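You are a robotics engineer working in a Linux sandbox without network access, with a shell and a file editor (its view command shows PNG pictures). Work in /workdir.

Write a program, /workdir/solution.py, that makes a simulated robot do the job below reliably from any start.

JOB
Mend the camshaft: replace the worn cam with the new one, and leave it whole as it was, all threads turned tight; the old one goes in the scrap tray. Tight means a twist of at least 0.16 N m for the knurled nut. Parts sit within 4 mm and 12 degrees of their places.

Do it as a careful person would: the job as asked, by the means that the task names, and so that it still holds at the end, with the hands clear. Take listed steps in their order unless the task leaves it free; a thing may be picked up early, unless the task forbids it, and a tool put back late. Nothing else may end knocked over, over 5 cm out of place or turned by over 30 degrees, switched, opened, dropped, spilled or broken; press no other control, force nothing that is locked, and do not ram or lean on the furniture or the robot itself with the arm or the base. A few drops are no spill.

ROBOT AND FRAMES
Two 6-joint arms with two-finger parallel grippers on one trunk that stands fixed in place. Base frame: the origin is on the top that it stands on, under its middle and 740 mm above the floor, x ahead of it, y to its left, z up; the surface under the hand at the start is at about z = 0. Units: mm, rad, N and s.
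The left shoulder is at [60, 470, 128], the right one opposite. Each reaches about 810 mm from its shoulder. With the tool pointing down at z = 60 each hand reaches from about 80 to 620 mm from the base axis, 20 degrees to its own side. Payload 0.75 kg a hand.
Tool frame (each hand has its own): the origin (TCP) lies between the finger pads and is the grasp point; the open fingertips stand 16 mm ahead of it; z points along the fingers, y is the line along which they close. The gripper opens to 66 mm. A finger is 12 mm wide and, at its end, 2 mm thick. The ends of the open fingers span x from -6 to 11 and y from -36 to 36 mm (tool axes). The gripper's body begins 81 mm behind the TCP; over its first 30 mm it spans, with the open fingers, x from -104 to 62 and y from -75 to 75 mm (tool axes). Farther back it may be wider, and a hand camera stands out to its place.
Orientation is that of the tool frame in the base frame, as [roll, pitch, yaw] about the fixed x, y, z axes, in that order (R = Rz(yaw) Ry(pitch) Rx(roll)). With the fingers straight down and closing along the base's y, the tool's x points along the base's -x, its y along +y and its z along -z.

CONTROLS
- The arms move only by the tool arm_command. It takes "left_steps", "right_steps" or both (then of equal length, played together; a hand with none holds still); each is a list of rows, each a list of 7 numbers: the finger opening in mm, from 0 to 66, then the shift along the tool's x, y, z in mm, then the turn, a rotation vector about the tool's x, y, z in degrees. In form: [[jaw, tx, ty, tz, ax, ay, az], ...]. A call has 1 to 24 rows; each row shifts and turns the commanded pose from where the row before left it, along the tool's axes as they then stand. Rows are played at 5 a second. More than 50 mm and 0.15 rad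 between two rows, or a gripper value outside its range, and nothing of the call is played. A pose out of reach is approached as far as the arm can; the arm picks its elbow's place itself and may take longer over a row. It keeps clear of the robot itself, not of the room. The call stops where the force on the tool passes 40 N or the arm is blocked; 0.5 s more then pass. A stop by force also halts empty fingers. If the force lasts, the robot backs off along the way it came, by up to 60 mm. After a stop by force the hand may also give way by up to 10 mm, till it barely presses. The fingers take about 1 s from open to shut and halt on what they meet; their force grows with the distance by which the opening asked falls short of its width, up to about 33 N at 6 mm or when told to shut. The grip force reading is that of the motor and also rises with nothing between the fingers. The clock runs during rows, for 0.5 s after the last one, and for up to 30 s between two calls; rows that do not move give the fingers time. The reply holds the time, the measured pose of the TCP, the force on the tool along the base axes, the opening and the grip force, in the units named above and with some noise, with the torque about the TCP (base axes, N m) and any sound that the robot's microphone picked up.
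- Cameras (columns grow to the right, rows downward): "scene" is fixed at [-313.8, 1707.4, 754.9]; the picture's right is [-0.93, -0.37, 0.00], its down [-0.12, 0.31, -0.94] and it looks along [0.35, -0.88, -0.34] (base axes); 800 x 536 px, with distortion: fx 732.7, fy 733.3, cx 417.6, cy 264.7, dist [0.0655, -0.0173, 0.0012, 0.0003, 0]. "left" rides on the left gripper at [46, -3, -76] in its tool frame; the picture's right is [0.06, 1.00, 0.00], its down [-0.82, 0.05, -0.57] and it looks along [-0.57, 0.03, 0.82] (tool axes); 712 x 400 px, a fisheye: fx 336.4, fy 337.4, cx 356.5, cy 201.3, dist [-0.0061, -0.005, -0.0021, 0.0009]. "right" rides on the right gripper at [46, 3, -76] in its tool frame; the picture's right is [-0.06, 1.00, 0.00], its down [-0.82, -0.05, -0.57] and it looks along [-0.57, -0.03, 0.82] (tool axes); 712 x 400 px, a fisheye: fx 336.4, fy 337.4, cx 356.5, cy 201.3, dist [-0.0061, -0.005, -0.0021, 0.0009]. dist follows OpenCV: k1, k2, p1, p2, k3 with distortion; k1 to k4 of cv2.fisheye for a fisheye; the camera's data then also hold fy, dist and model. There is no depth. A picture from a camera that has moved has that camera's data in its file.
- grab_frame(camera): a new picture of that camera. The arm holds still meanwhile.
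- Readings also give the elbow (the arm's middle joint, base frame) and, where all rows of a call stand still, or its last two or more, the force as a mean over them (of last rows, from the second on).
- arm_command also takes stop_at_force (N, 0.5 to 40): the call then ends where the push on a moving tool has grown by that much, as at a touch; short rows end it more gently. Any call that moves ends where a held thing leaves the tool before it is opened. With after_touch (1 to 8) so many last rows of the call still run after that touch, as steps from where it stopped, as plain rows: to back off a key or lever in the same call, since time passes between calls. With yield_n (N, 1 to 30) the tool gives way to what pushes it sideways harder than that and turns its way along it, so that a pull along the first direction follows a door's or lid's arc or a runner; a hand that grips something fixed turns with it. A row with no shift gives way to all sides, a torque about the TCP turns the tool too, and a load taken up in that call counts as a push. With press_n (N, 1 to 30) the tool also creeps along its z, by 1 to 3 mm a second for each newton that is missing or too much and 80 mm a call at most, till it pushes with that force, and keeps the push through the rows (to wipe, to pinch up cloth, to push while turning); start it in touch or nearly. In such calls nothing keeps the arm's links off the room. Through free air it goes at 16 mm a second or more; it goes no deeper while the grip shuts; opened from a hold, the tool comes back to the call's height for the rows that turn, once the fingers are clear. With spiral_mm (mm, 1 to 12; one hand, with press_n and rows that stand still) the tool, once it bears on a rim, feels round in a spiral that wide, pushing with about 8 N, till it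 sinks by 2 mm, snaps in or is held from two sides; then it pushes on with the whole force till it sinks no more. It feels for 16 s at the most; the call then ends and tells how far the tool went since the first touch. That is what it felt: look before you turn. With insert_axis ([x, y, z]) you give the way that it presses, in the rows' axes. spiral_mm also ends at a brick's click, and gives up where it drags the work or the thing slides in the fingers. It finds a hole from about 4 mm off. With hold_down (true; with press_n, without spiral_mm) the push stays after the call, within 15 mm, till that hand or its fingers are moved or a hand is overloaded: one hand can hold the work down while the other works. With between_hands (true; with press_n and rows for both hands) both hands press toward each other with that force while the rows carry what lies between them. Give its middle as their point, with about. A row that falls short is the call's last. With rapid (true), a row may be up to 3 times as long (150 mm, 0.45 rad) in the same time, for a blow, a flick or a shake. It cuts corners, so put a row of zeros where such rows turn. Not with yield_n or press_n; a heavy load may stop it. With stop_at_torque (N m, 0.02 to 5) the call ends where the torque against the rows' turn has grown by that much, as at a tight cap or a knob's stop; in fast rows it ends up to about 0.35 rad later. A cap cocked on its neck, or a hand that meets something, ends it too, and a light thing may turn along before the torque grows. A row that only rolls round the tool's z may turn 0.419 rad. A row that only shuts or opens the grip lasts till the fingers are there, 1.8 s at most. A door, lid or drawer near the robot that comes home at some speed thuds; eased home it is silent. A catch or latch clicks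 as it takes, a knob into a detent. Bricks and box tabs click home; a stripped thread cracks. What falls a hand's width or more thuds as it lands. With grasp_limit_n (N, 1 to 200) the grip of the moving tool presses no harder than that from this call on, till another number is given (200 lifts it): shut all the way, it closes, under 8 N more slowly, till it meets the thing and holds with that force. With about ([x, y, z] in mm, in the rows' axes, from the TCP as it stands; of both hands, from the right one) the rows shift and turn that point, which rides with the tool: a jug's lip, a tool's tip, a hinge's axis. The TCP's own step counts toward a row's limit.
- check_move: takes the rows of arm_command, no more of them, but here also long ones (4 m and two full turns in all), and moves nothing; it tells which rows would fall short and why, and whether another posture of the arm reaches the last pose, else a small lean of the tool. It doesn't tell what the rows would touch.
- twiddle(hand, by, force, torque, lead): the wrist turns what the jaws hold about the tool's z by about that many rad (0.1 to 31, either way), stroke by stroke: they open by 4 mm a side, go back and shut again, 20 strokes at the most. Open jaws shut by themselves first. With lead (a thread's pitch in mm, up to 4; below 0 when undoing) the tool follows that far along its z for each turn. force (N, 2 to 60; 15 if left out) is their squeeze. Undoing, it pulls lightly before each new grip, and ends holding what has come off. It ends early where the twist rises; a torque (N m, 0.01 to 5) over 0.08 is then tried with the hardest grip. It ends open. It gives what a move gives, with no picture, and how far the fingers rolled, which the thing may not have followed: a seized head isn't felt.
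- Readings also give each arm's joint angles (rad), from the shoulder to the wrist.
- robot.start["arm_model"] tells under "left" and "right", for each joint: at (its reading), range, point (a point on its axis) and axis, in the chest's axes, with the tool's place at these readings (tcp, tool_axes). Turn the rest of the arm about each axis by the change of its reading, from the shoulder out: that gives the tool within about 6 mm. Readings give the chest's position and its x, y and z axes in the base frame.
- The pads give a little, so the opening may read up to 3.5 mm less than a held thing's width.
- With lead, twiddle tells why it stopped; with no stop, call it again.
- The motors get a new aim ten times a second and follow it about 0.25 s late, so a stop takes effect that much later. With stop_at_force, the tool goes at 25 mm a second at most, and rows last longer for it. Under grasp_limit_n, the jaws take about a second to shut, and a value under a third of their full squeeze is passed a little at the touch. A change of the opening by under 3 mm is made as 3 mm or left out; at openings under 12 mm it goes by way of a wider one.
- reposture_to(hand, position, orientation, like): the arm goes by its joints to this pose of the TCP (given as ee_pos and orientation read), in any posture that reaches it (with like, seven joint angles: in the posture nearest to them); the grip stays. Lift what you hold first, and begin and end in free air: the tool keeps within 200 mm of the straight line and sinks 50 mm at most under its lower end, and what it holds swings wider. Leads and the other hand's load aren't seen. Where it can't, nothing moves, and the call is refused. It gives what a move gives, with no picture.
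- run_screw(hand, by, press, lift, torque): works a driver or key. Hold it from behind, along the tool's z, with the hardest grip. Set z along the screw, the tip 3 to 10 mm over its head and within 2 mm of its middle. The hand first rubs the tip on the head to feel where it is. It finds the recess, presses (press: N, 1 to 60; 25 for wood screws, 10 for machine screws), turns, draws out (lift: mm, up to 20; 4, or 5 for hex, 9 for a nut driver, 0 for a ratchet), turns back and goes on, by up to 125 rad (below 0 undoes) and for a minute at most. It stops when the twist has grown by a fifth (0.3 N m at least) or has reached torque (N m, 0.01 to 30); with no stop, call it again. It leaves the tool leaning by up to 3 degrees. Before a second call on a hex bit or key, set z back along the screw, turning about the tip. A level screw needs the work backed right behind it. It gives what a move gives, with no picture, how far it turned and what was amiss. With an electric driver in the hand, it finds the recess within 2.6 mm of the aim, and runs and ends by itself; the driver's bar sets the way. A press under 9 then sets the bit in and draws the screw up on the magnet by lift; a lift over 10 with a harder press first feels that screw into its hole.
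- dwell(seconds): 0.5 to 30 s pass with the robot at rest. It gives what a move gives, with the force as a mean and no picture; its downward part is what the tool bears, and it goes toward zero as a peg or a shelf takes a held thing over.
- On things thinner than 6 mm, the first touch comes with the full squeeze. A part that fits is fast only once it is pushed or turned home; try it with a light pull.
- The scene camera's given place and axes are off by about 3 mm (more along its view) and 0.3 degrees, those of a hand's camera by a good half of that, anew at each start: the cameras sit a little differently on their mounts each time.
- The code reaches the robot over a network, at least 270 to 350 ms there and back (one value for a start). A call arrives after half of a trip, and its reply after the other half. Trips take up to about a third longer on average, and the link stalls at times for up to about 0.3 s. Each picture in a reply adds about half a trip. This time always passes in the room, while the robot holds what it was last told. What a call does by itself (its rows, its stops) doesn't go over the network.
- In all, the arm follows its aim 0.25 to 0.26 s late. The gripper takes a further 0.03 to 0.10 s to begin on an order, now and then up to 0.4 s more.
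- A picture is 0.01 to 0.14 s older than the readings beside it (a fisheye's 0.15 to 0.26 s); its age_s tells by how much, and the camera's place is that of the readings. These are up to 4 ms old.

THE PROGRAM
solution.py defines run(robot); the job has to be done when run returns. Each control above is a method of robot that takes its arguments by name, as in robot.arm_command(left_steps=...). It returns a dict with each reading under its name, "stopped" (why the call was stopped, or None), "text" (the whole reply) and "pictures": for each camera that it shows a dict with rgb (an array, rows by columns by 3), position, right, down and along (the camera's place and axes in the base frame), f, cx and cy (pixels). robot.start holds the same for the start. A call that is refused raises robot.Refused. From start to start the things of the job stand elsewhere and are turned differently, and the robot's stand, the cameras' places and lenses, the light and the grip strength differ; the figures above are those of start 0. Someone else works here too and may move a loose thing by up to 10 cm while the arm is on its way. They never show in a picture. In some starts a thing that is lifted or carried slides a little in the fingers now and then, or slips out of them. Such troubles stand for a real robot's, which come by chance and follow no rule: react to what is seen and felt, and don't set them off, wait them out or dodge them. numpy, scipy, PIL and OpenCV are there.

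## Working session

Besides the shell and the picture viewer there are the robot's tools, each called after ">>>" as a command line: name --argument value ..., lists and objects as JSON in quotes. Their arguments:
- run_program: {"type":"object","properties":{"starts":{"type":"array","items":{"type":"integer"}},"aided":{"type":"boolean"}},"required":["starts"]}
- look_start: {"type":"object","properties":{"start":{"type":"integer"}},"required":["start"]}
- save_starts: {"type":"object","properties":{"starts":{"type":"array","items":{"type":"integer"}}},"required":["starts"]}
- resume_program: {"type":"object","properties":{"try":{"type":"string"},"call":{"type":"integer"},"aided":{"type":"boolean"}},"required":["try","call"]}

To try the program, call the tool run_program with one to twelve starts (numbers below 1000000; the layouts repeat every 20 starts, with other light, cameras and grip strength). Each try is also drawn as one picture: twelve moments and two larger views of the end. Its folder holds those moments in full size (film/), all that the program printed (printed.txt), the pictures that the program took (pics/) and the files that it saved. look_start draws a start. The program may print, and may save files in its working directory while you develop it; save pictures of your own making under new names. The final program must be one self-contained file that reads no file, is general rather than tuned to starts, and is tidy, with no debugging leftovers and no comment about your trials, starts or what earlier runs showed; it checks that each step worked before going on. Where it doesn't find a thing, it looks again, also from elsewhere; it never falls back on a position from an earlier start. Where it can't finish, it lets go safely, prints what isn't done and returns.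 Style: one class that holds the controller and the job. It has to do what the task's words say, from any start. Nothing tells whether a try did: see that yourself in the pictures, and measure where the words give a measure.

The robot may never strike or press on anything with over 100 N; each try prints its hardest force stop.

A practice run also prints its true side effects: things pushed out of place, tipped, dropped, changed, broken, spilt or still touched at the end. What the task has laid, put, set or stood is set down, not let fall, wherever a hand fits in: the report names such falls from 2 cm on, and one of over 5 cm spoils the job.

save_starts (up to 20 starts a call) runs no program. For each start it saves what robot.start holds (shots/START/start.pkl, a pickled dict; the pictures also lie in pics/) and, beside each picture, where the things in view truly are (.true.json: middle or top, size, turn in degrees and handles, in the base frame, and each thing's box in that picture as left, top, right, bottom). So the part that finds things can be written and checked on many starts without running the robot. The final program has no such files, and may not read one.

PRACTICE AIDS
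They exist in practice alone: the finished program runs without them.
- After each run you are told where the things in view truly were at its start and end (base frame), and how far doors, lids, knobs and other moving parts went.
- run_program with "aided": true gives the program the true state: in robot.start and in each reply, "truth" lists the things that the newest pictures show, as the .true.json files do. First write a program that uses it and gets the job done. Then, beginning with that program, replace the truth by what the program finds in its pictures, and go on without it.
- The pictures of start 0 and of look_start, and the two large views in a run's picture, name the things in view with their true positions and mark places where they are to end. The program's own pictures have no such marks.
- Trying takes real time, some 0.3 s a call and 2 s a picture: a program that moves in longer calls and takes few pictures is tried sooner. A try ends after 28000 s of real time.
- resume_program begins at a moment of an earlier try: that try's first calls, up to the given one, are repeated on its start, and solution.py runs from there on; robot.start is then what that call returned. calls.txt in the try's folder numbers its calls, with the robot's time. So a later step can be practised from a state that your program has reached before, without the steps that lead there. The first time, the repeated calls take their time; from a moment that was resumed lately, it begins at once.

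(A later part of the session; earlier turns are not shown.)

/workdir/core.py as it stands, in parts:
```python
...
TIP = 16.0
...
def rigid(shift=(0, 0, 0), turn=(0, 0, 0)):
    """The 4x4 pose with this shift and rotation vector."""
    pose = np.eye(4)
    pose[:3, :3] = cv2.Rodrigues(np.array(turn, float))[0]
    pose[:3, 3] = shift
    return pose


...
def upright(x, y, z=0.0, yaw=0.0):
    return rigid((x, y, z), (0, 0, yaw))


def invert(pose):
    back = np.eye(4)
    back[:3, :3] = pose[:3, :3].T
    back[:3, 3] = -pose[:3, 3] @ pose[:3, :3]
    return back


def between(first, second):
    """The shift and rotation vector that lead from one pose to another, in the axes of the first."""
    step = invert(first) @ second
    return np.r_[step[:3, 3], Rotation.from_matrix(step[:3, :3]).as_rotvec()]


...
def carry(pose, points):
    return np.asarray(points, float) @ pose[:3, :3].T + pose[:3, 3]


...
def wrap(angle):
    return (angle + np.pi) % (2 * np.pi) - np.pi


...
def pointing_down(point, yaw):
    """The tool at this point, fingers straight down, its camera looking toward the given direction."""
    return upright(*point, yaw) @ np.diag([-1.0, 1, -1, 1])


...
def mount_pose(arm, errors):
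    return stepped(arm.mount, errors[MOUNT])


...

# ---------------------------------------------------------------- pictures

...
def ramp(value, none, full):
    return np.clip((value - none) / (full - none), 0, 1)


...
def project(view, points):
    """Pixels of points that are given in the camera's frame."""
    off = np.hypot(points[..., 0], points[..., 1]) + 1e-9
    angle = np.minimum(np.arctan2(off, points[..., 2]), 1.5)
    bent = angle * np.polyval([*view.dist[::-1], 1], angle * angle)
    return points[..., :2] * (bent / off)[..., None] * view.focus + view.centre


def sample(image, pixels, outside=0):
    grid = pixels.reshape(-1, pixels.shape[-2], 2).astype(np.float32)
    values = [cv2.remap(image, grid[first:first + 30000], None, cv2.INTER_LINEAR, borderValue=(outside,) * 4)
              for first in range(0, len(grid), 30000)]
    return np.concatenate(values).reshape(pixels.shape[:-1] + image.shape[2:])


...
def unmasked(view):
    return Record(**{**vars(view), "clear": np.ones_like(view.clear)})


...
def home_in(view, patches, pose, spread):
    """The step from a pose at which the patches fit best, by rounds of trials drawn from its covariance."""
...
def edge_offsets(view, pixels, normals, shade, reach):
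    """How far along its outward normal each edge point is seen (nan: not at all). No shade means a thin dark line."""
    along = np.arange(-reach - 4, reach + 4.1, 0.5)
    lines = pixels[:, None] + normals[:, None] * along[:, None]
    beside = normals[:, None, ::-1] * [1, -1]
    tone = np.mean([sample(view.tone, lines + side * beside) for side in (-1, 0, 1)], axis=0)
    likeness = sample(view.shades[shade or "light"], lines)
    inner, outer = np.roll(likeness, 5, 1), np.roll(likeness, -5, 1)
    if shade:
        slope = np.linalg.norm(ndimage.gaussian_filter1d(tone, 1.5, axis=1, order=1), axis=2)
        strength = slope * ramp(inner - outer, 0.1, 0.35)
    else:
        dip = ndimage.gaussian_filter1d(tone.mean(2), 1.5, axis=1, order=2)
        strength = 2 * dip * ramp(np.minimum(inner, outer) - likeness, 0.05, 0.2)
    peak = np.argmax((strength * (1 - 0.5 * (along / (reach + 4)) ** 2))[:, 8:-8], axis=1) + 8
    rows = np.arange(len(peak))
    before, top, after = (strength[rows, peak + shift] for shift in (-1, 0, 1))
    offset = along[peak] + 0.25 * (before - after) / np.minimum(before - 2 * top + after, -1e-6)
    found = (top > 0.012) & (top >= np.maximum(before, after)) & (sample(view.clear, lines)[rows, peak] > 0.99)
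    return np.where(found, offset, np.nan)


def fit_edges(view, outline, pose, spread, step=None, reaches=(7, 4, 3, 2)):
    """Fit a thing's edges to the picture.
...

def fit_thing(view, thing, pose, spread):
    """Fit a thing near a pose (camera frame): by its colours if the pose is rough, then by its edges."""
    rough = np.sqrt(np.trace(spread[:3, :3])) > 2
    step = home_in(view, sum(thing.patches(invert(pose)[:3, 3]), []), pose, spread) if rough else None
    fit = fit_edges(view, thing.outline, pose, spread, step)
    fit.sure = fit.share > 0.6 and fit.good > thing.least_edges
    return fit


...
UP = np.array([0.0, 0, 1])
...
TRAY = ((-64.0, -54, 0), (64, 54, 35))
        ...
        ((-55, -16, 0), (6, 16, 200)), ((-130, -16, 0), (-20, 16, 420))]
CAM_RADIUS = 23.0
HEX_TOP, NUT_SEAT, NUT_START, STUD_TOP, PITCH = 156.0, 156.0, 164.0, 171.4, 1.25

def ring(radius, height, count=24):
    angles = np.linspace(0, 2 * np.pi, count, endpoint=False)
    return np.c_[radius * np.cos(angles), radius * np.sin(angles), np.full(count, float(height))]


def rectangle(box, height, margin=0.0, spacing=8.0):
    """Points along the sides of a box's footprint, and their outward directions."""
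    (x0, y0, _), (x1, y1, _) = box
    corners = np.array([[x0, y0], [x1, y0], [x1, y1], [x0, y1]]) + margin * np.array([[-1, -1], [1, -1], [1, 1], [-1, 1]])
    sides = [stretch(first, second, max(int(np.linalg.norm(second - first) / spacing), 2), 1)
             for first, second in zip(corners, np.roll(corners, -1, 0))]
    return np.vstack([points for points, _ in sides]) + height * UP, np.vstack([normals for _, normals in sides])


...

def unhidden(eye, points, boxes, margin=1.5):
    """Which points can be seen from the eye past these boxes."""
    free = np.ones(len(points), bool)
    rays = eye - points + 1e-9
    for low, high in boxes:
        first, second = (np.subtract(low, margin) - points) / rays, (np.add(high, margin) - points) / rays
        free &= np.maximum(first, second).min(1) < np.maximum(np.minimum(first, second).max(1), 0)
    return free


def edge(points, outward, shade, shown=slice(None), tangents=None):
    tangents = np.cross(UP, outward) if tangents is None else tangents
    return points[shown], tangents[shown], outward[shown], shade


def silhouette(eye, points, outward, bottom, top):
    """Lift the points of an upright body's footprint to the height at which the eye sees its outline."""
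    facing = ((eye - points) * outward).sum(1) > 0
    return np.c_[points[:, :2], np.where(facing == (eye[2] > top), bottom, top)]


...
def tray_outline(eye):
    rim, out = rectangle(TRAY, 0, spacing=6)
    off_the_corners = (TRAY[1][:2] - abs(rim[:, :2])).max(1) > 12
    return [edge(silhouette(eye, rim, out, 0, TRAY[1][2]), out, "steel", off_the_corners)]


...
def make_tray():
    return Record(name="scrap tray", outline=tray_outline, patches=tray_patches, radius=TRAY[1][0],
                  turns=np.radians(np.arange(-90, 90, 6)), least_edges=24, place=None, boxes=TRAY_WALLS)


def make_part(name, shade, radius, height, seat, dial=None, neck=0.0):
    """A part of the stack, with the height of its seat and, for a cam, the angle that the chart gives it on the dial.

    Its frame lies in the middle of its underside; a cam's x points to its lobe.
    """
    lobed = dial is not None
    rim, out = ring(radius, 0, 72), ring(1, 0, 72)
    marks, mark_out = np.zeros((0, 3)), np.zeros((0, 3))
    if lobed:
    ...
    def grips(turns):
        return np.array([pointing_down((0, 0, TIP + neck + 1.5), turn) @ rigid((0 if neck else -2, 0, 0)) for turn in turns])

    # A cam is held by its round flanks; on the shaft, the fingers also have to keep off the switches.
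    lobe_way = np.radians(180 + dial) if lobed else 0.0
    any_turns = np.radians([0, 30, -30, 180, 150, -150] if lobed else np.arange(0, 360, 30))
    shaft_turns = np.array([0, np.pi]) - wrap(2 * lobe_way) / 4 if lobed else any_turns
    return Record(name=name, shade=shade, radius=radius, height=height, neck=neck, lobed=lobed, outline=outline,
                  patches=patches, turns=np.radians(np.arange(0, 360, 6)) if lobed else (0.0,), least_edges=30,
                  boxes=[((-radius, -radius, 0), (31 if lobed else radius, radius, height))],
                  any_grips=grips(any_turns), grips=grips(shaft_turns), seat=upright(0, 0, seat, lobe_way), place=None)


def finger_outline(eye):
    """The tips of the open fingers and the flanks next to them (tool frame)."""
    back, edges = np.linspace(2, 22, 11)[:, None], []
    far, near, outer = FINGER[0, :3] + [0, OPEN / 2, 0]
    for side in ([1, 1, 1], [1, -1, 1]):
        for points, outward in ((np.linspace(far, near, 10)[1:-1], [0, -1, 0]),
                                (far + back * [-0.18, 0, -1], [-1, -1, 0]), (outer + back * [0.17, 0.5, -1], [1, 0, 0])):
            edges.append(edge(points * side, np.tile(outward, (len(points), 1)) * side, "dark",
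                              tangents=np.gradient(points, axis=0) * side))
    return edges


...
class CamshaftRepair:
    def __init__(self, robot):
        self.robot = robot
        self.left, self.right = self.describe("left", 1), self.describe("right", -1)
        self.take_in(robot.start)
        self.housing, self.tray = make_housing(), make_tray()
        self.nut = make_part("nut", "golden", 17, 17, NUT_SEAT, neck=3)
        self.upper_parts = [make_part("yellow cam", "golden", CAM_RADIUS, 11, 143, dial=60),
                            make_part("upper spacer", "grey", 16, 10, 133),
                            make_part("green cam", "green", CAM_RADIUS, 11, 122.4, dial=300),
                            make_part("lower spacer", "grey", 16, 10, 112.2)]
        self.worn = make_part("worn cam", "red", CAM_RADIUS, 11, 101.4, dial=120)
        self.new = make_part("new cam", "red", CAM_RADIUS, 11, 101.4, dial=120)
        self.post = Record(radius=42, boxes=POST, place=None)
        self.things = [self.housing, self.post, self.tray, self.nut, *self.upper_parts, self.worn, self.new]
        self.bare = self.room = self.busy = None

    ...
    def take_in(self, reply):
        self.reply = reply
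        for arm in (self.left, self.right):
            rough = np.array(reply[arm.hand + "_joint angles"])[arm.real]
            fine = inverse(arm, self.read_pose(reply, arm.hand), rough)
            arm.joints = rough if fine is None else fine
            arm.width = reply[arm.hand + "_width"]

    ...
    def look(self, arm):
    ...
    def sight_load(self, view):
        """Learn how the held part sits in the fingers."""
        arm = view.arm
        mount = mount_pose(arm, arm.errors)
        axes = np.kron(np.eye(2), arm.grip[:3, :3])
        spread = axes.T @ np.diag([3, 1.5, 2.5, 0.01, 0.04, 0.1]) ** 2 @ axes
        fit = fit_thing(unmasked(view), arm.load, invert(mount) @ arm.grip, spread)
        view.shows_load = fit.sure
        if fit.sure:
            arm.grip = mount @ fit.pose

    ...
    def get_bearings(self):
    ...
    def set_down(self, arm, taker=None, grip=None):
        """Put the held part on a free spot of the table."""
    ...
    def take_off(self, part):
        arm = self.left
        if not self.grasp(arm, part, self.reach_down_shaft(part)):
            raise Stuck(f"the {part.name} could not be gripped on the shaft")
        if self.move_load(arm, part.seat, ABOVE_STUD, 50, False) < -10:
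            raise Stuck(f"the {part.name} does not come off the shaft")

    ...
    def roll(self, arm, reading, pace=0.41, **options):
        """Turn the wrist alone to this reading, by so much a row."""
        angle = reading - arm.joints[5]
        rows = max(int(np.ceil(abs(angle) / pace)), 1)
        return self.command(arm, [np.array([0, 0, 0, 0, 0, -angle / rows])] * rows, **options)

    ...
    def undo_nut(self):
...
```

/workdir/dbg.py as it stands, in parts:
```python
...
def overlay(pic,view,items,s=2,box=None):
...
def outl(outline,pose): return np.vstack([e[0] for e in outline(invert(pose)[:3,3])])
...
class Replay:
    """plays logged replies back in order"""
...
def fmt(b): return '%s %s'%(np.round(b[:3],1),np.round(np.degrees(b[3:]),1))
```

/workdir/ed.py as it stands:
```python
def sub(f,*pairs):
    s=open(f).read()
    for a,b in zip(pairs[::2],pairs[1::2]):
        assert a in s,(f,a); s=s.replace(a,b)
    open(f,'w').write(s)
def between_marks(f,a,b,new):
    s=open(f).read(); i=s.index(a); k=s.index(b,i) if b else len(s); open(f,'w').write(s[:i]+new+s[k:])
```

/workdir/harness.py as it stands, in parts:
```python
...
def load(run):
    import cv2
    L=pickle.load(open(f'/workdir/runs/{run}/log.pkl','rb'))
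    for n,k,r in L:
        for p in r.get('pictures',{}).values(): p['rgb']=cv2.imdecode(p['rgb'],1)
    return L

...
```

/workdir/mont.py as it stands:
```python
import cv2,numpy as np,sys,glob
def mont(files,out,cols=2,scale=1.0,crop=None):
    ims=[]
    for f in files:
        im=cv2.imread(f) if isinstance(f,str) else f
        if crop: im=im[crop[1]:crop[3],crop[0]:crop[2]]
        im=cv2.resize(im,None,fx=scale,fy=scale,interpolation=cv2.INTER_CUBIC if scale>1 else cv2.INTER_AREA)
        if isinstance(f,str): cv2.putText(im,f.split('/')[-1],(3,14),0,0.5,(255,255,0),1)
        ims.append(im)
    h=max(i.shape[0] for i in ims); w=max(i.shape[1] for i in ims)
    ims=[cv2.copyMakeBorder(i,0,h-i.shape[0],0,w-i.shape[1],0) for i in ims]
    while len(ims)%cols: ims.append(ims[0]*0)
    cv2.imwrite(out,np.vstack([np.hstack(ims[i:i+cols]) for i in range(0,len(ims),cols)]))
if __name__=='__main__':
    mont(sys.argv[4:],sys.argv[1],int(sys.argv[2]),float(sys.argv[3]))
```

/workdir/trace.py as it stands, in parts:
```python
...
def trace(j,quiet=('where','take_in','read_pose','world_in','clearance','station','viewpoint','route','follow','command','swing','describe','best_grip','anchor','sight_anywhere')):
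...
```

```bash
cd /workdir && for r in 20 34; do grep -B1 -A9 "take_off upper" runs/014_start$r/out.txt | cut -c1-200; done; sed -n '/take_off upper/,$p' runs/014_start25/out.txt | cut -c1-170 | grep -v "set_jaw\|release\|lay \|reach_down\|choose" | head -90
```

```text
#95     slide left (-151 102 62.7 -91) 100 -> True [-1.5 -0.3 -0.6][ 0.1  0.2 -0.1] F[-1 -1 -5]
#96 191s take_off upper spacer
#96 191s   reach_down_shaft upper spacer
#96     travel left (-23 0 217.5 0) -> None [1.3 0.4 1.2][-0.1  0.1  0.1]
#99     sight_housing view -> True  fit 134 0.89 [-0.1  0.3  0.2][-0.1  0.   0.2]
#99     slide left (2 0 207.5 0) -> True [ 0.4 -1.2  0.5][-0.   0.1  0. ] F[-3  8 -2]
#100     slide left (2 0 162.5 0) 100 -> True [-0.2 -0.4 -0.1][0.1 0.  0.1] F[ 0 -1  3]
#101     slide left (2 0 150.5 0) 40 -> True [-0.1 -0.2 -0.3][ 0.3 -0.1 -0.3] F[0 0 2]
#102   grasp left upper spacer (2 0 17.5 0) -> False w 65.8
Traceback (most recent call last):
  File "<string>", line 28, in main
#94     slide left (-91 221 62.5 -94) 100 -> True [-0.   0.2 -0.1][-0.  -0.   0.6] F[ 0  0 -5]
#95 193s take_off upper spacer
#95 193s   reach_down_shaft upper spacer
#95     travel left (-23 0 217.5 0) -> None [1.1 0.9 0.9][-0.1  0.  -0. ]
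#97     sight_housing view -> True  fit 131 0.87 [ 0.1 -0.4  0.5][0.  0.1 0. ]
#97     slide left (2 0 207.5 0) -> True [-0.2  0.9  0.1][-0.  -0.1  0.3] F[-1  1  2]
#98     slide left (2 0 162.5 0) 100 -> True [-0.2  0.8  0.6][-0.   0.1  0.1] F[ 0 -1  4]
#99     slide left (2 0 150.5 0) 40 -> True [-0.2  0.7  0.4][-0.2 -0.1  0. ] F[ 0 -2  4]
#100   grasp left upper spacer (2 0 17.5 0) -> False w 65.8
Traceback (most recent call last):
  File "<string>", line 28, in main
#93 196s take_off upper spacer
#93     travel left (-23 0 217.5 0) -> None [-0.2 -0.1 -0.2][ 0.1 -0.1  0.1]
#96     sight_housing view -> True  fit 134 0.89 [0.2 0.2 0. ][-0.   0.1  0. ]
#96     slide left (2 0 207.5 0) -> True [-0.6 -1.1 -1.8][ 0.2 -0.1  0. ] F[-3  6 -2]
#97     slide left (2 0 162.5 0) 100 -> True [-1.2 -0.4  1.5][-0.2 -0.  -0.1] F[  6 -14   3]
#98     slide left (2 0 150.5 0) 40 -> True [-0.6  0.7  0.2][-0.3 -0.1 -0.1] F[  5 -13   2]
#99   grasp left upper spacer (2 0 17.5 0) -> True w 30.8
#100   move_load left (0 0 133.0 0) 190.0 50 False -> 0.4 [ 0.8 -0.1  0.4][ 0.  -0.1  0.1] F[-4 12 -6]
#101 212s set_down left
#101   travel left (2 165 117.5 0) -> None [1.1 0.3 0.1][-0.1 -0.2 -0.1]
#104     sight_load view -> None [ 2.   0.  17.5][0. 0. 0.] fit 29 0.40 [0.2 0.1 0.1][-0.   0.5  0. ]
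#104     move_load left (0 165 0.0 0) 14.0 120 -> 1.6 [-0.7 -0.3  1.6][-0.1 -0.1 -0.2] F[ 0 -1  3]
#105     move_load left (0 165 0.0 0) -3.0 40 False -> 3.1 [-0.1 -0.8  3.1][-0.1 -0.2  0.2] F[-2  2 12]
#107     slide left (2 160 62.8 0) 100 -> True [0.2 0.3 0.5][-0.  -0.   0.1] F[ 0 -1 -4]
#108 223s take_off green cam
#108     travel left (-20 12 217.5 -30) -> None [ 0.1 -0.1 -0.2][-0.1  0.2  0.3]
#111     sight_housing view -> True  fit 121 0.86 [ 0.1  0.  -0.1][0. 0. 0.]
#111     slide left (2 -1 207.5 -30) -> True [-0.3  0.2 -0.8][0.  0.1 0.3] F[-6 12 -5]
#112     slide left (2 -1 151.9 -30) 100 -> True [-0.   0.3  0.4][-0.1 -0.  -0.4] F[  6 -13   2]
#113     slide left (2 -1 139.9 -30) 40 -> True [-0.6 -0.1 -2.8][-0.  -0.1 -0.2] F[ 2 -5  2]
#114   grasp left green cam (-2 -1 17.5 -150) -> True w 44.9
#115   move_load left (0 0 122.4 120) 190.0 50 False -> -1.0 [-0.4 -0.4 -1. ][-0.1  0.1  0.1] F[-4 12 -6]
#116 238s set_down left
#116   travel left (-164 208 117.5 -60) -> None [-1.3 -1.6 -1. ][-0.  -0.1  0.1]
#118     sight_load view -> None [ 2.3  0.1 17.4][   3.5   -0.7 -147.6] fit 57 0.66 [0.3 0.  0.1][-1.2  2.4 -2.4]
#118     move_load left (-165 210 0.0 90) 14.0 120 -> -0.6 [ 0.1  1.8 -0.6][-0.  -0.3  0.7] F[0 1 2]
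#119     move_load left (-165 210 0.0 90) -3.0 40 False -> 3.6 [-1.7  1.2  3.6][0.2 0.3 0.3] F[ 0  4 23]
#121     slide left (-169 203 62.7 -58) 100 -> True [-1.3 -0.4  2. ][ 0.  -0.1 -0.4] F[ 0 -1 -5]
#122 249s take_off lower spacer
#122     travel left (-23 0 217.5 0) -> None [-1.8  1.7 -1.5][-0.1 -0.1 -0.4]
#124     sight_housing view -> True  fit 133 0.89 [0.1 0.  0.1][-0.   0.1  0. ]
#124     slide left (2 0 207.5 0) -> True [-1.8 -0.7 -0.8][ 0.6 -0.3 -0.4] F[-5 11 -5]
#125     slide left (2 0 141.7 0) 100 -> True [-0.7  0.4 -1.4][ 0.3 -0.2 -0.2] F[  4 -10   2]
#126     slide left (2 0 129.7 0) 40 -> True [-0.3  0.6 -0.7][ 0.2 -0.1 -0.1] F[0 0 3]
#127   grasp left lower spacer (2 0 17.5 0) -> True w 30.8
#128   move_load left (0 0 112.2 0) 190.0 50 False -> -1.3 [ 0.3  0.6 -1.3][-0.2 -0.1 -0. ] F[-5 13 -5]
#129 263s set_down left
#129   travel left (-149 122 117.5 60) -> None [ 0.6 -0.9  0.4][ 0.1 -0.  -0.3]
#132     sight_load view -> None [-2.4  0.1 22.2][ 0.2  8.6 -1.4] fit 52 0.72 [ 4.4  0.1 -4.7][-0.2  8.6  1.4]
#132     move_load left (-150 120 0.0 60) 14.0 120 -> -1.0 [-0.3  0.4 -1. ][ 0.2 -0.1  0.2] F[1 6 1]
#133     move_load left (-150 120 0.0 60) -3.0 40 False -> 1.1 [-1.4 -0.5  1.1][0.  0.1 0.1] F[-1 -1  3]
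#135     slide left (-152 114 64.4 59) 100 -> True [ 0.9 -0.4 -0.4][-0.   0.1  0.3] F[ 1 -1 -4]
#136 275s take_off worn cam
#136     travel left (-20 12 217.5 -30) -> None [-0.9  0.3 -0.7][-0.1 -0.1 -0.1]
#139     sight_housing view -> True  fit 120 0.86 [ 0.1 -0.1  0.1][0.  0.1 0.1]
#139     slide left (2 -1 207.5 -30) -> True [-0.8 -0.2 -1.3][ 0.  -0.2  0.1] F[-5 13 -5]
#140     slide left (2 -1 130.9 -30) 100 -> True [-0.1  0.6 -1.7][-0.  -0.1  0. ] F[  4 -11   2]
#141     slide left (2 -1 118.9 -30) 40 -> True [-0.2  0.1 -0.6][ 0.2 -0.3 -0.1] F[-3  7 -1]
#142   grasp left worn cam (2 1 17.5 30) -> True w 44.9
#143   move_load left (0 0 101.4 -60) 190.0 50 False -> 0.6 [-0.6  0.7  0.6][ 0.  -0.2  0. ] F[-4 12 -5]
#144 292s set_down left right (2 0 17.5 0)
#144   travel left (-148 -91 117.5 -30) -> None [-1.3 -0.5 -5.2][ 2.8 -1.9 -0.1]
#148     sight_load view -> None [ 2.  -0.  17.5][ 0.  0. 30.] fit 39 0.45 [ 1.4  0.9 -0.2][-2.4  3.8  1. ]
#148     move_load left (-150 -90 0.0 -60) 14.0 120 -> 4.7 [1.8 0.5 4.7][-0.2 -0.5  0.2] F[0 8 2]
#149     move_load left (-150 -90 0.0 -60) -3.0 40 False -> 4.1 [2.1 0.3 4.1][-0.1 -0.5 -0. ] F[-1 -1  2]
#151     slide left (-147 -92 63.2 -30) 100 -> True [-1.5 -0.   0.1][-0.3  0.1  0.1] F[ 0 -1 -5]
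#152 306s fetch right worn cam arr
#152 306s   pick right worn cam (2 1 17.5 30)
#152 306s       retire left
#152     travel right (-164 -83 98.6 -30) -> None [-0.5 -0.9  0.6][0. 0. 0.]
#156     sight view worn cam (-149 -92 1.1 -60) 30 -> True  fit 56 0.64 [ 0.8  0.9 -1.9][-0.1  0.1  2.3](-150 -94 -0.8 -58)
#156     slide right (-148 -95 35.7 -28) 120 -> True [ 0.   1.  -0.5][ 0.1  0.1 -0.2] F[0 2 3]
#157     slide right (-148 -95 16.7 -28) 50 -> True [-0.2 -0.1 -0.6][ 0.   0.1 -0.1] F[0 0 8]
#158     grasp right worn cam (2 1 17.5 30) -> True w 44.9
#159     slide right (-148 -95 56.7 -28) -> True [0.2 1.1 0.5][-0.2 -0.1  0. ] F[ 0  1 -4]
#160 326s put_in_tray right
#160   travel right (136 -219 191.9 -32) -> None [-1.5  0.2 -1.4][ 0.1 -0.  -0. ]
#163     sight_load view -> None [ 2.  -0.  17.5][ 0.  0. 30.] fit 47 0.54 [1.  0.4 0.2][-1.8  2.7  0.1]
#163   sight view scrap tray (121 -210 0.4 58) 40 -> False  fit 1 0.04 [-0.  -0.1 -0. ][ 0.   0.  -0.2]
#163 331s   search scrap tray
#163     travel right (68 -256 250.0 41) -> None [-0.2 -0.4  0.5][-0.   0.1  0.1]
#165       sight_load view -> None [ 2.  -0.  17.5][ 0.  0. 30.] fit 40 0.46 [ 2.1  1.  -1.5][-2.6  4.4 -3.6]
#165     sight view scrap tray (121 -210 0.0 0) 140 -> False  fit 0 0.00 [0. 0. 0.][0. 0. 0.]
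#165     sight view scrap tray (-10 1 0.2 -1) 420 -> True  fit 26 0.81 [-11.   10.    2.3][-0.  -0.2 -5.3](-11 -23 2.5 -90)
#165   travel right (-7 -6 194.0 75) -> None [1.1 0.4 0.2][ 0.   0.2 -0.2]
#168     sight_load view -> None [ 2.  -0.  17.5][ 0.  0. 30.] fit 37 0.43 [ 0.5  0.3 -0.1][-1.4  2.2 -2.8]
#168   sight view scrap tray (-11 -23 2.5 -90) 40 -> False  fit 0 0.00 [0. 0. 0.][0. 0. 0.]
#168 340s   search scrap tray
#168     travel right (-36 -88 250.0 69) -> None [-0.7 -1.  -0.1][ 0.1 -0.3 -0.2]
#171       sight_load view -> None [ 2.  -0.  17.5][ 0.  0. 30.] fit 42 0.48 [0.4 0.3 0.1][-1.4  2.3 -2.7]
#171     sight view scrap tray (-11 -23 0.0 0) 140 -> False  fit 0 0.00 [0. 0. 0.][0. 0. 0.]
#171     sight view scrap tray (-10 1 0.2 -1) 420 -> False  fit 10 0.16 [ 1.9 12.7  2.8][-0.1  0.  -4.8]
#171     travel right (59 -18 250.0 -176) -> None [-0.7 -0.2  0.9][2.2 1.6 0. ]
#173       sight_load view -> None [ 2.  -0.  17.5][ 0.  0. 30.] fit 38 0.44 [ 0.7  0.5 -0.5][-1.3  1.8 -2.9]
#173     sight view scrap tray (-11 -23 0.0 0) 140 -> False  fit 0 0.00 [0. 0. 0.][0. 0. 0.]
#173     sight view scrap tray (-10 1 0.2 -1) 420 -> False  fit 3 0.05 [ 3.1  0.9 -0. ][-0.   0.1 -5.3]
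#173     travel right (-61 27 250.0 -45) -> None [0.9 0.9 3.8][-2.   1.5  0.3]
#176       sight_load view -> None [ 2.  -0.  17.5][ 0.  0. 30.] fit 39 0.45 [ 0.3  0.3 -0.1][-0.8  1.2 -8.2]
#176     sight view scrap tray (-11 -23 0.0 0) 140 -> False  fit 0 0.00 [0. 0. 0.][0. 0. 0.]
#176     sight view scrap tray (-10 1 0.2 -1) 420 -> True  fit 54 0.95 [-6.3  8.8 -4.9][ 0.7  0.1 16.1](121 -210 -4.7 57)
```

```bash
cd /workdir && cat > t5.py <<'E'
from dbg import *
from harness import load
import sys
L=load('014_start20')
for i in range(101,104): print(L[i][0],L[i][1],L[i][2]['text'][:900] if i==102 else '')
L=load('014_start25'); j=CamshaftRepair(Replay(L)); V=[]; ol=j.sight_load
import core; F=[]; oe=core.fit_edges
def fe(*a,**k): F.append(oe(*a,**k)); return F[-1]
core.fit_edges=fe
ims=[]
def sl(v):
    ol(v); f=F[-1]; pic=L[j.robot.i][2]['pictures'][v.arm.hand]
    ims.append(overlay(pic,unmasked(v),[(f.pose,outl(v.arm.load.outline,f.pose),(255,255,0))],2.4,(f.pose,240,220)))
j.sight_load=sl
A,R=j.left,j.right
try:
    j.get_bearings(); j.undo_nut(); j.set_down(A)
    for p in j.upper_parts: j.take_off(p); j.set_down(A)
    j.take_off(j.worn); j.set_down(A,R,j.worn.any_grips[0])
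except Exception as e: print(repr(e))
mont(ims,'v/a.jpg',3)
E
python3 t5.py
```

```text
arm_command {'left_steps': [[66.0, 1.0857029306192487, -0.2942354539465839, -1.7792267986177137, 0.5911160300471775, -0.18858448727727897, 0.08430546211849627], [66.0, -0.25590501433802615, -0.06111577909828725, 7.626445607823115, -0.3335766156848987, 0.09655779494307817, -0.17798470513012885], [66.0, -0.13835375888859858, -0.030326344990712073, 4.285690182166462, -0.19513114827245162, 0.05766227230913467, -0.09822010634667062], [66.0, -0.06160281339805351, -0.012007003000064742, 1.9652043707421285, -0.0909362119055392, 0.027041928398493318, -0.04466988515899153]]} 
arm_command {'left_steps': [[0.0, 0.0, 0.0, 0.0, 0.0, 0.0, 0.0]]} time: 203.9
left_ee_pos: [250.0, 99.0, 147.2]
left_orientation: [3.112, -0.044, -3.088]
left_contact_force: [0.8, 2.3, 10.9]
left_mean force: [0.13, 3.01, 7.45]
left_torque: [0.26, 0.25, 0.0]
left_width: 51.8
left_finger_force: 33.1
left_joint angles: [1.084, 0.248, 0.0, 1.515, 0.028, 1.424, 1.133]
left_elbow: [120.8, 354.1, 404.0]
right_ee_pos: [264.8, -459.3, 336.9]
right_orientation: [3.096, 0.06, -2.653]
right_contact_force: [-0.2, 0.6, -0.6]
right_mean force: [-0.1, -0.13, 0.23]
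right_torque: [0.0, 0.01, -0.01]
right_width: 66.1
right_finger_force: 0.1
right_joint angles: [-0.014, -0.457, 0.0, 1.644, 0.072, 1.927, -0.478]
right_elbow: [-19.0, -469.1, 422.9]
left joints allow a turn about the tool's z of: [4.189, -1.92]
chest position: [0.1, -0.0, 128.1]
chest axes: [[1.0, 0.0, 0.0001], [0.0, 1.0, 0.0], [-0.0001, 0.0, 1.0]]
stops so far: 1, the hardest at 44 N
arm_command {'left_steps': [[66.0, 0.0, 0.0, 0.0, 0.0, 0.0, 0.0]]} 
```

View /workdir/v/a.jpg

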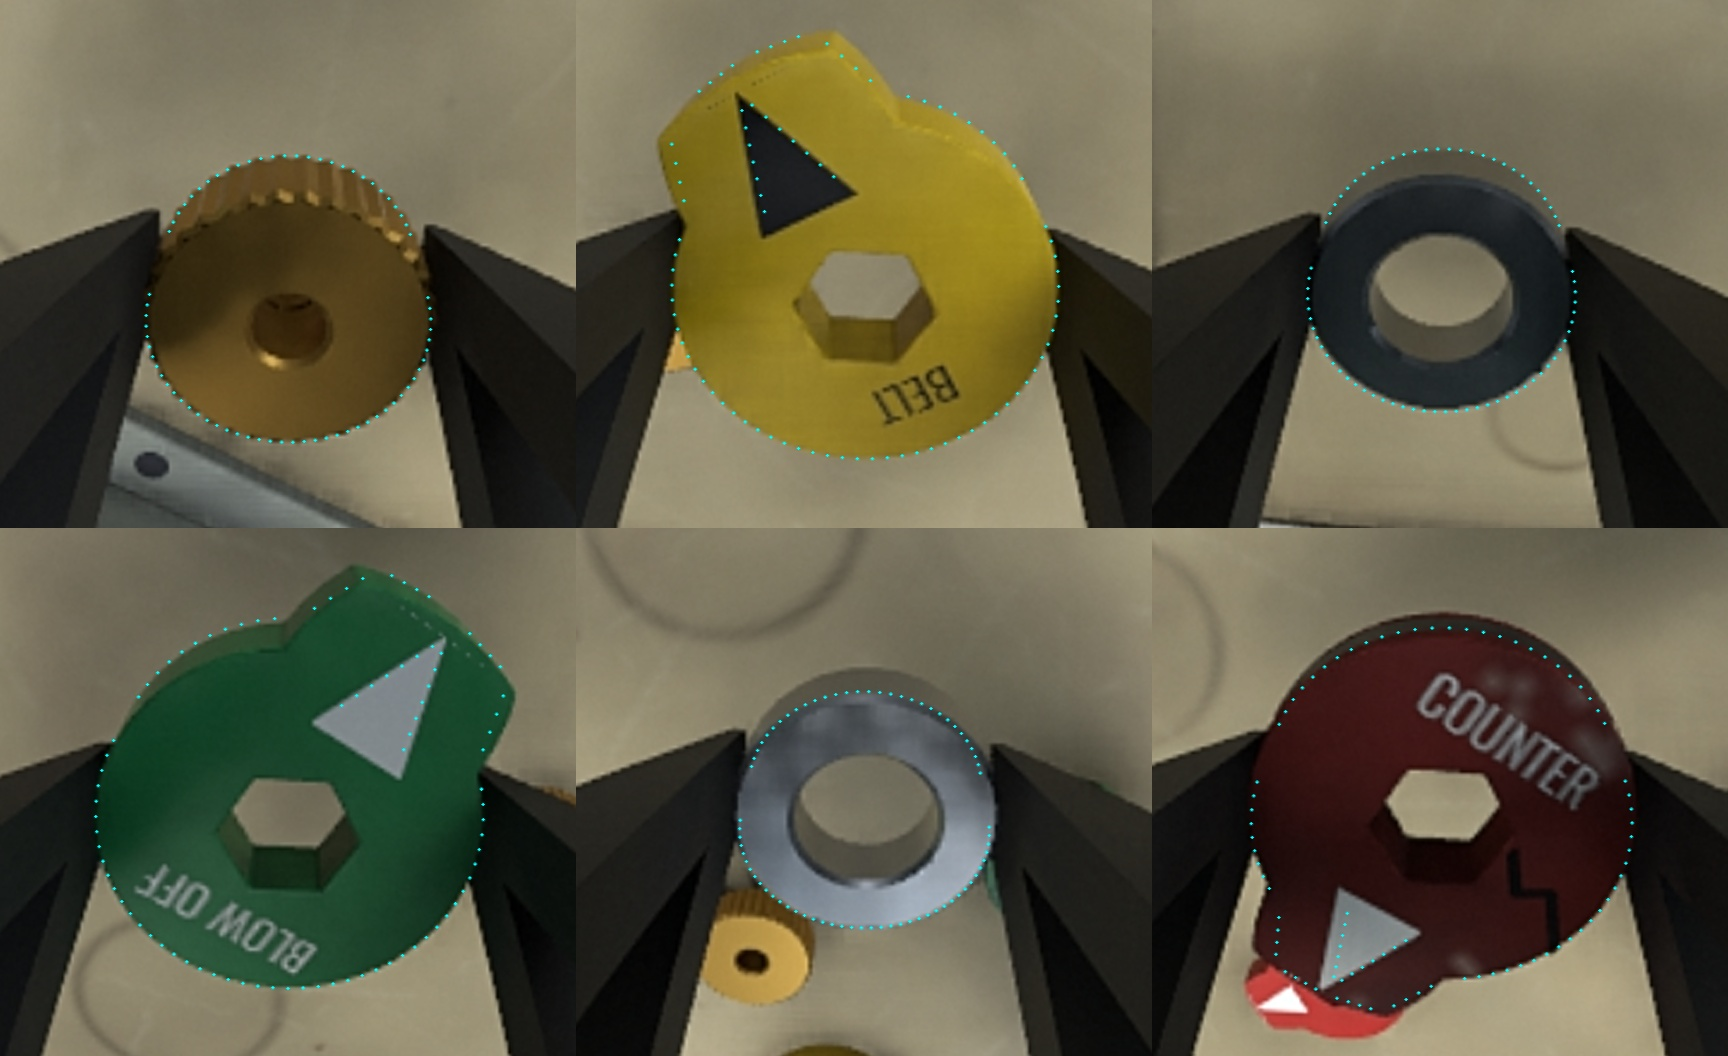

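```bash
cd /workdir && cat > t5.py <<'E'
from dbg import *
from harness import load
import sys
L=load('014_start25'); j=CamshaftRepair(Replay(L)); ol=j.sight_load
import core; F=[]; oe=core.fit_edges
def fe(*a,**k): F.append(oe(*a,**k)); return F[-1]
core.fit_edges=fe
ims=[]; K=9; n=35
def rect(pic,v,pose,h):
    g=(np.arange(2*n*K)-n*K)/K; P=np.stack([*np.meshgrid(g,-g),np.full((len(g),)*2,h)],-1)
    im=cv2.remap(pic['rgb'][...,::-1].copy(),project(v,carry(pose,P)).astype(np.float32),None,cv2.INTER_CUBIC)
    im=(255*(im/255)**0.7).astype(np.uint8)
    for x in range(-30,31,5):
        for y in range(-30,31,5): cv2.circle(im,((x+n)*K,(y+n)*K),2 if x%10==0 and y%10==0 else 1,(255,255,0) if x or y else (0,0,255),-1)
    return im
def sl(v):
    g0=v.arm.grip.copy(); ol(v); f=F[-1]; pic=L[j.robot.i][2]['pictures'][v.arm.hand]; p=v.arm.load
    ims.append(rect(pic,v,f.pose if p.name!='lower spacer' else invert(mount_pose(v.arm,v.arm.errors))@g0,p.height))
j.sight_load=sl
A,R=j.left,j.right
try:
    j.get_bearings(); j.undo_nut(); j.set_down(A)
    for p in j.upper_parts: j.take_off(p); j.set_down(A)
    j.take_off(j.worn); j.set_down(A,R,j.worn.any_grips[0])
except Exception as e: print(repr(e))
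mont(ims,'v/a.jpg',3)
E
python3 t5.py
```

```text
(no output)
```

View /workdir/v/a.jpg

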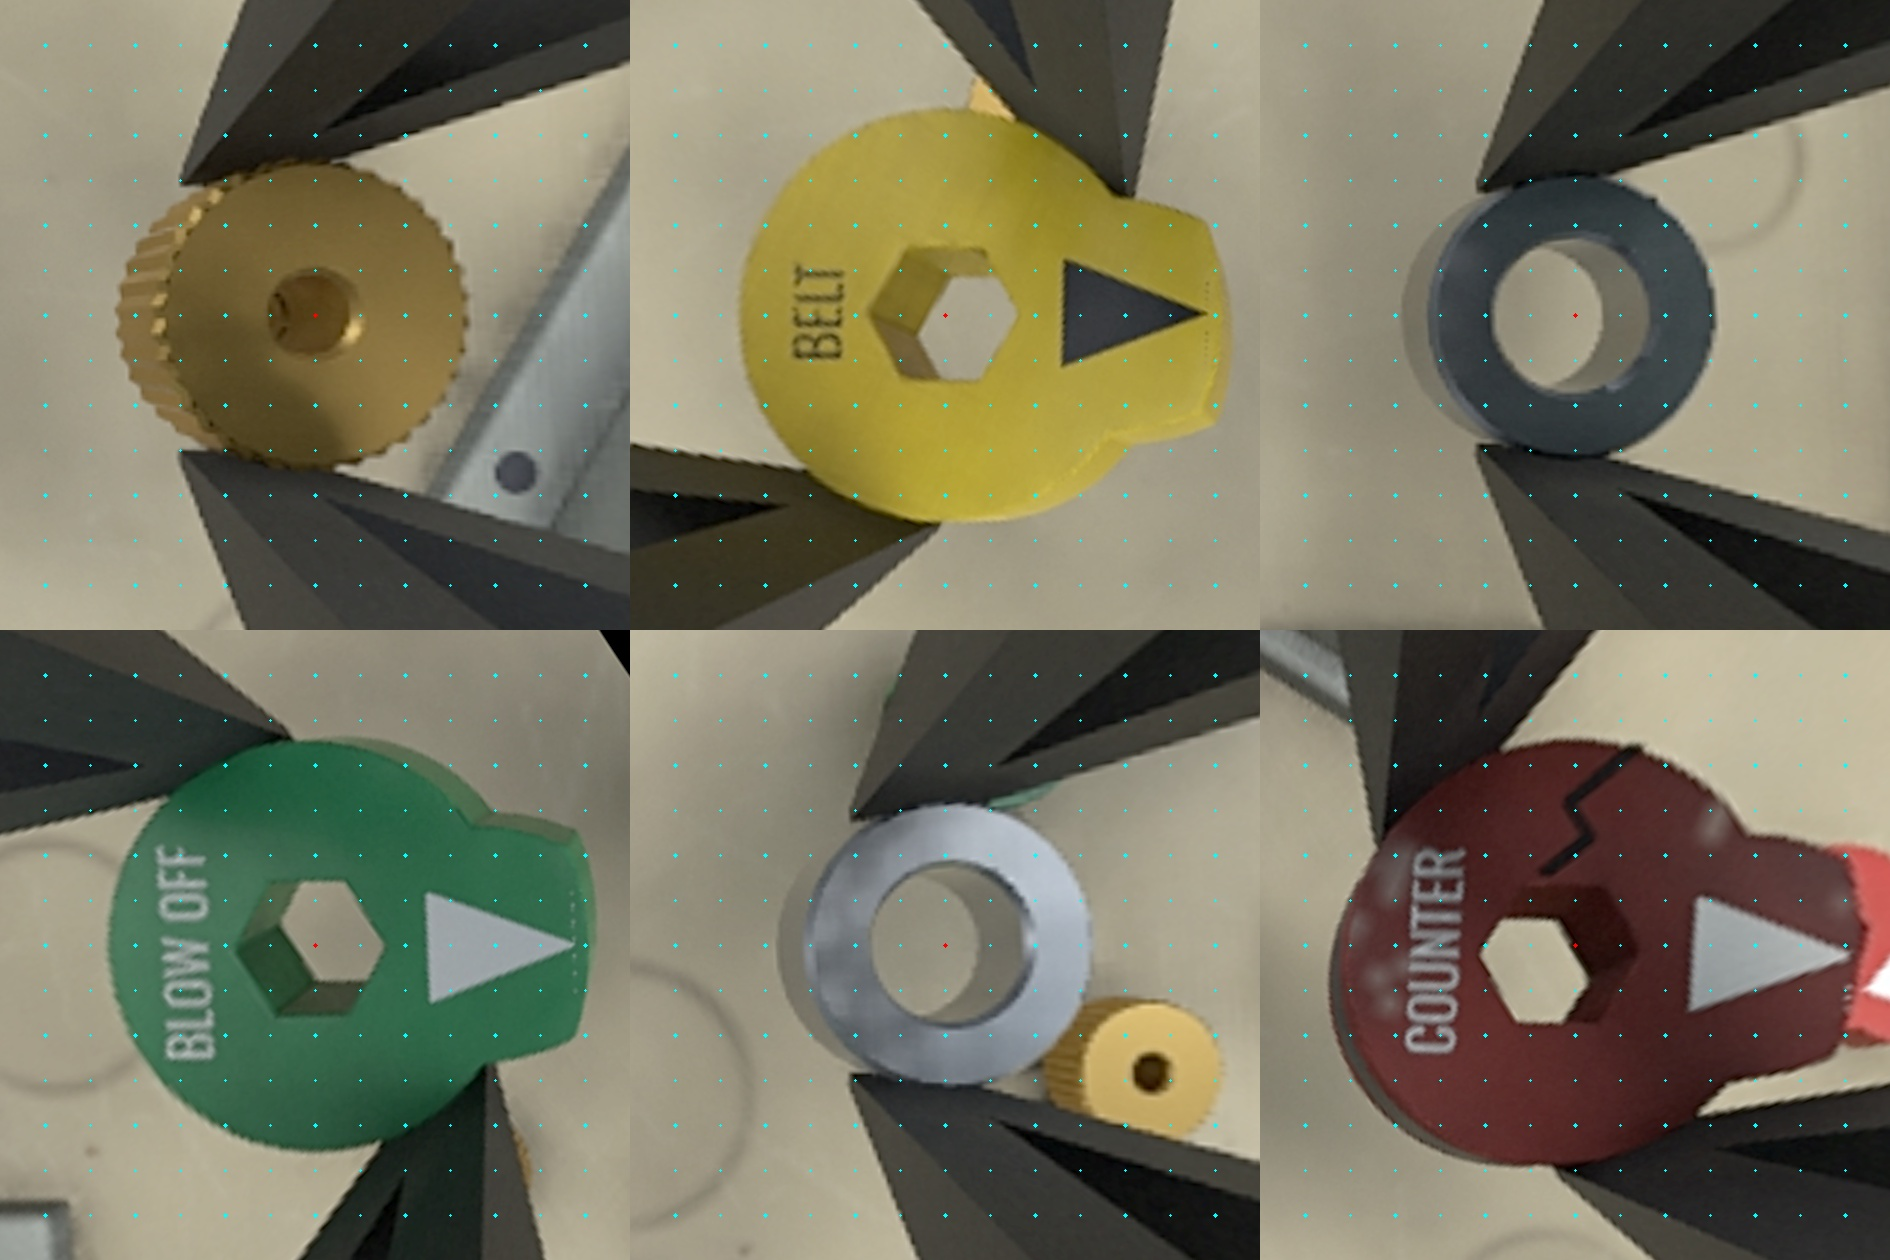

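```bash
cd /workdir && python3 - <<'E'
from ed import *
between_marks('p4_shapes.py','def rectangle(','def unhidden','''def polygon(corners, height, spacing):
    """Points along the sides of a level polygon, and their outward directions. The corners go anticlockwise."""
    points, normals = [], []
    for first, second in zip(corners, np.roll(corners, -1, 0)):
        side = np.append(second - first, 0)
        count = max(int(np.linalg.norm(side) / spacing) - 1, 1)
        points += [np.append(first, height) + side * share for share in np.arange(1, count + 1) / (count + 1)]
        normals += [np.cross(side, UP) / np.linalg.norm(side)] * count
    return np.array(points), np.array(normals)


def rectangle(box, height, margin=0.0, spacing=8.0):
    (x0, y0, _), (x1, y1, _) = np.add(box, [[-margin], [margin]])
    return polygon(np.array([[x0, y0], [x1, y0], [x1, y1], [x0, y1]]), height, spacing)


''')
between_marks('p4_shapes.py','def make_part(','def finger_outline','''def make_part(name, shade, radius, height, seat, outline, turned_patches=(), neck=0.0):
    """A part of the stack. Its frame lies in the middle of its underside."""
    face = np.vstack([ring(radius - 2.5, height, 20), ring(11.5, height, 10)])

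    def patches(eye):
        around = ring(radius + 8, height / 2)
        if eye is not None:
            around = silhouette(eye, ring(radius + 3, 0), ring(1, 0), neck, height)
        return [(face, shade, 2), (around[3:-2] if turned_patches else around, shade, -2)], list(turned_patches)

    grips = grips_at(np.radians(np.arange(0, 360, 30)), neck)
    return Record(name=name, radius=radius, height=height, seat=upright(0, 0, seat), place=None, lobed=False,
                  outline=outline, patches=patches, turns=(0.0,), least_edges=30, grips=grips, any_grips=grips,
                  boxes=[((-radius, -radius, 0), (radius, radius, height))])


def grips_at(turns, neck=0.0):
    """The tool's poses, in a part's frame, for holding it at these turns. Only the nut has to be on the wrist's axis."""
    height, ahead = (TIP + neck + 1.5, 0) if neck else (TIP + 3, 2)
    return np.array([pointing_down((0, 0, height), turn) @ rigid((-ahead, 0, 0)) for turn in turns])


def make_nut():
    def outline(eye):
        return [edge(silhouette(eye, ring(16.9, 0, 72), ring(1, 0, 72), 3, 17), ring(1, 0, 72), "any")]

    return make_part("nut", "golden", 17, 17, NUT_SEAT, outline, neck=3)


def make_spacer(name, seat):
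    """A spacer's sides mirror whatever is round it, so only the edges of its face count."""
    def outline(eye):
        return [edge(ring(15.8, 10, 60), ring(1, 0, 60), "any"), edge(ring(8.8, 10, 30), -ring(1, 0, 30), "any")]

    return make_part(name, "steel", 16, 10, seat, outline)


def make_cam(name, shade, seat, dial):
    """A cam whose lobe, along its x, belongs at this angle on the dial."""
    corners = ring(1, 0, 72)[:, :2] * np.interp(abs(wrap(np.arange(72) * np.pi / 36)), np.radians([20, 35]), [31, 23])[:, None]
    rim, out = polygon(corners, 0, 9)
    bore, bore_out = polygon(ring(8.5, 0, 6)[:, :2], 11, 1.5)
    arrow, arrow_out = polygon(np.array([[29, 0], [12.8, 6], [12.8, -6]]), 11, 1.7)

    def outline(eye):
        side_hidden = ((eye - rim) * out).sum(1) < 0
        return [edge(silhouette(eye, rim, out, 0, 11), out, shade, side_hidden | (np.linalg.norm(eye) > 230)),
                edge(bore, -bore_out, shade, ((eye - bore) * bore_out).sum(1) > 0), edge(arrow, -arrow_out, shade)]

    lobe = np.array([[x, y, 11] for x in (23, 27) for y in (-9, -5.5, 5.5, 9)], float)
    mark = np.array([[15.5, -2.5, 11], [15.5, 2.5, 11], [19, 0, 11], [22, 0, 11]])
    cam = make_part(name, shade, 23, 11, seat, outline, [(lobe, shade, 1), (mark, shade, -1)])
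    lobe_way = np.radians(180 + dial)
    cam.lobed, cam.turns, cam.seat = True, np.radians(np.arange(0, 360, 6)), upright(0, 0, seat, lobe_way)
    cam.boxes = [((-23, -23, 0), (31, 23, 11))]
    # A cam is held by its round flanks; on the shaft, the fingers also have to keep off the switches.
    cam.any_grips = grips_at(np.radians([0, 25, -25, 180, 155, -155]))
    cam.grips = grips_at(np.array([0, np.pi]) - wrap(2 * lobe_way) / 4)
    return cam


''')
sub('p4_shapes.py','CAM_RADIUS = 23.0\n','','rim, out = rectangle(TRAY, 0, spacing=6)','rim, out = rectangle(TRAY, 0, spacing=4)','least_edges=24','least_edges=30')
between_marks('p5_ctrl.py','        self.nut = make_part','        self.post =','''        self.nut = make_nut()
        self.upper_parts = [make_cam("yellow cam", "golden", 143, dial=60), make_spacer("upper spacer", 133),
                            make_cam("green cam", "green", 122.4, dial=300), make_spacer("lower spacer", 112.2)]
        self.worn, self.new = (make_cam(name, "red", 101.4, dial=120) for name in ("worn cam", "new cam"))
''')
sub('p3_vision.py','''    """How far along its outward normal each edge point is seen (nan: not at all). No shade means a thin dark line."""''',
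'''    """How far along its outward normal each edge point is seen (nan: not at all).

    The shade is the one inside the edge; "any" takes every change of colour, and None means a thin dark line.
    """''','''    likeness = sample(view.shades[shade or "light"], lines)''','''    likeness = sample(view.shades.get(shade, view.shades["light"]), lines)''',
'''        strength = slope * ramp(inner - outer, 0.1, 0.35)''','''        strength = slope if shade == "any" else slope * ramp(inner - outer, 0.1, 0.35)''')
between_marks('p3_vision.py','def fit_thing(',None,'''def fit_thing(view, thing, pose, spread, starts=()):
    """Fit a thing near a pose (camera frame): by its colours if the pose is rough, then by its edges.

    `starts` are further steps from which to try the edges.
    """
    rough = np.sqrt(np.trace(spread[:3, :3])) > 2
    step = home_in(view, sum(thing.patches(invert(pose)[:3, 3]), []), pose, spread) if rough else np.zeros(6)
    fit = max((fit_edges(view, thing.outline, pose, spread, start) for start in (step, *starts)), key=lambda fit: fit.good)
    fit.sure = fit.share > 0.6 and fit.good > thing.least_edges
    return fit
''')
sub('p6_see.py','''        fit = fit_thing(unmasked(view), arm.load, invert(mount) @ arm.grip, spread)''','''        starts = [axes[0] * shift for shift in (0, -3, 3, -6, 6)]
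        fit = fit_thing(unmasked(view), arm.load, invert(mount) @ arm.grip, spread, starts)''')
E
python3 build.py; cat > t5.py <<'E'
from dbg import *
from harness import load
import sys
L=load('014_start25'); j=CamshaftRepair(Replay(L)); ol=j.sight_load
import core; F=[]; oe=core.fit_thing
def fe(*a,**k): F.append(oe(*a,**k)); return F[-1]
core.fit_thing=fe
ims=[]
j.get_bearings()
for i,part,k in ((74,j.nut,0),(88,j.upper_parts[0],1),(104,j.upper_parts[1],0),(118,j.upper_parts[2],1),(132,j.upper_parts[3],0),(148,j.worn,0),(163,j.worn,0),(168,j.worn,0),(171,j.worn,0)):
    i=min((n for n in range(len(L)) if L[n][0]=='grab_frame'),key=lambda n:abs(n-i)); a=getattr(j,L[i][1]['camera']); j.take_in(L[i-1][2]); j.robot.i=i-1
    a.load=part; a.grip=invert(part.grips[k]); v=j.look(a); f=F[-1]; pic=L[i][2]['pictures'][a.hand]
    print(i,part.name,f.good,'%.2f'%f.share,fmt(between(invert(part.grips[k]),a.grip).reshape(2,3).dot(a.grip[:3,:3].T).ravel()),'sd',fmt(np.sqrt(np.diag(np.linalg.inv(f.knowledge+np.eye(6)*1e-3)))))
    ims.append(overlay(pic,unmasked(v),[(f.pose,outl(part.outline,f.pose),(255,255,0))],1.8,(f.pose,240,220)))
mont(ims,'v/a.jpg',3)
E
python3 t5.py
```

```text
74 nut 54 0.75 [-1.  -0.   1.5] [-0.1  2.4  0.2] sd [0.8 0.2 1.2] [  37.4    2.5 1777.8]
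88 yellow cam 63 0.73 [-0.8  0.2 -1.9] [ 0.1 -0.1 -0.6] sd [0.2 0.1 0.4] [0.5 0.5 0.3]
103 upper spacer 65 0.72 [-1.   0.2 -0.4] [-0.  -1.7 -0.1] sd [0.8 0.1 1.3] [  38.3    1.  1719.3]
117 green cam 74 0.85 [ 0.2  0.2 -2. ] [ 0.6 -1.   1.7] sd [0.2 0.1 0.4] [0.4 0.4 0.3]
131 lower spacer 59 0.66 [-1.8  0.1 -0.2] [ 0.3  0.4 -0. ] sd [0.8 0.1 1.3] [   4.2    8.6 1742.6]
147 worn cam 52 0.63 [-0.5  0.1 -2.1] [-0.  -0.7  1.6] sd [0.2 0.1 0.4] [0.5 0.7 0.3]
162 worn cam 56 0.67 [-0.4  0.1 -1.9] [-0.2  0.6  4.5] sd [0.2 0.1 0.4] [0.4 0.4 0.3]
167 worn cam 52 0.63 [-0.3  0.1 -1.7] [0.  2.4 7.7] sd [0.2 0.1 0.4] [0.5 0.4 0.3]
170 worn cam 55 0.66 [-0.3  0.1 -1.7] [0.1 2.8 7.8] sd [0.2 0.1 0.4] [0.5 0.4 0.4]
```

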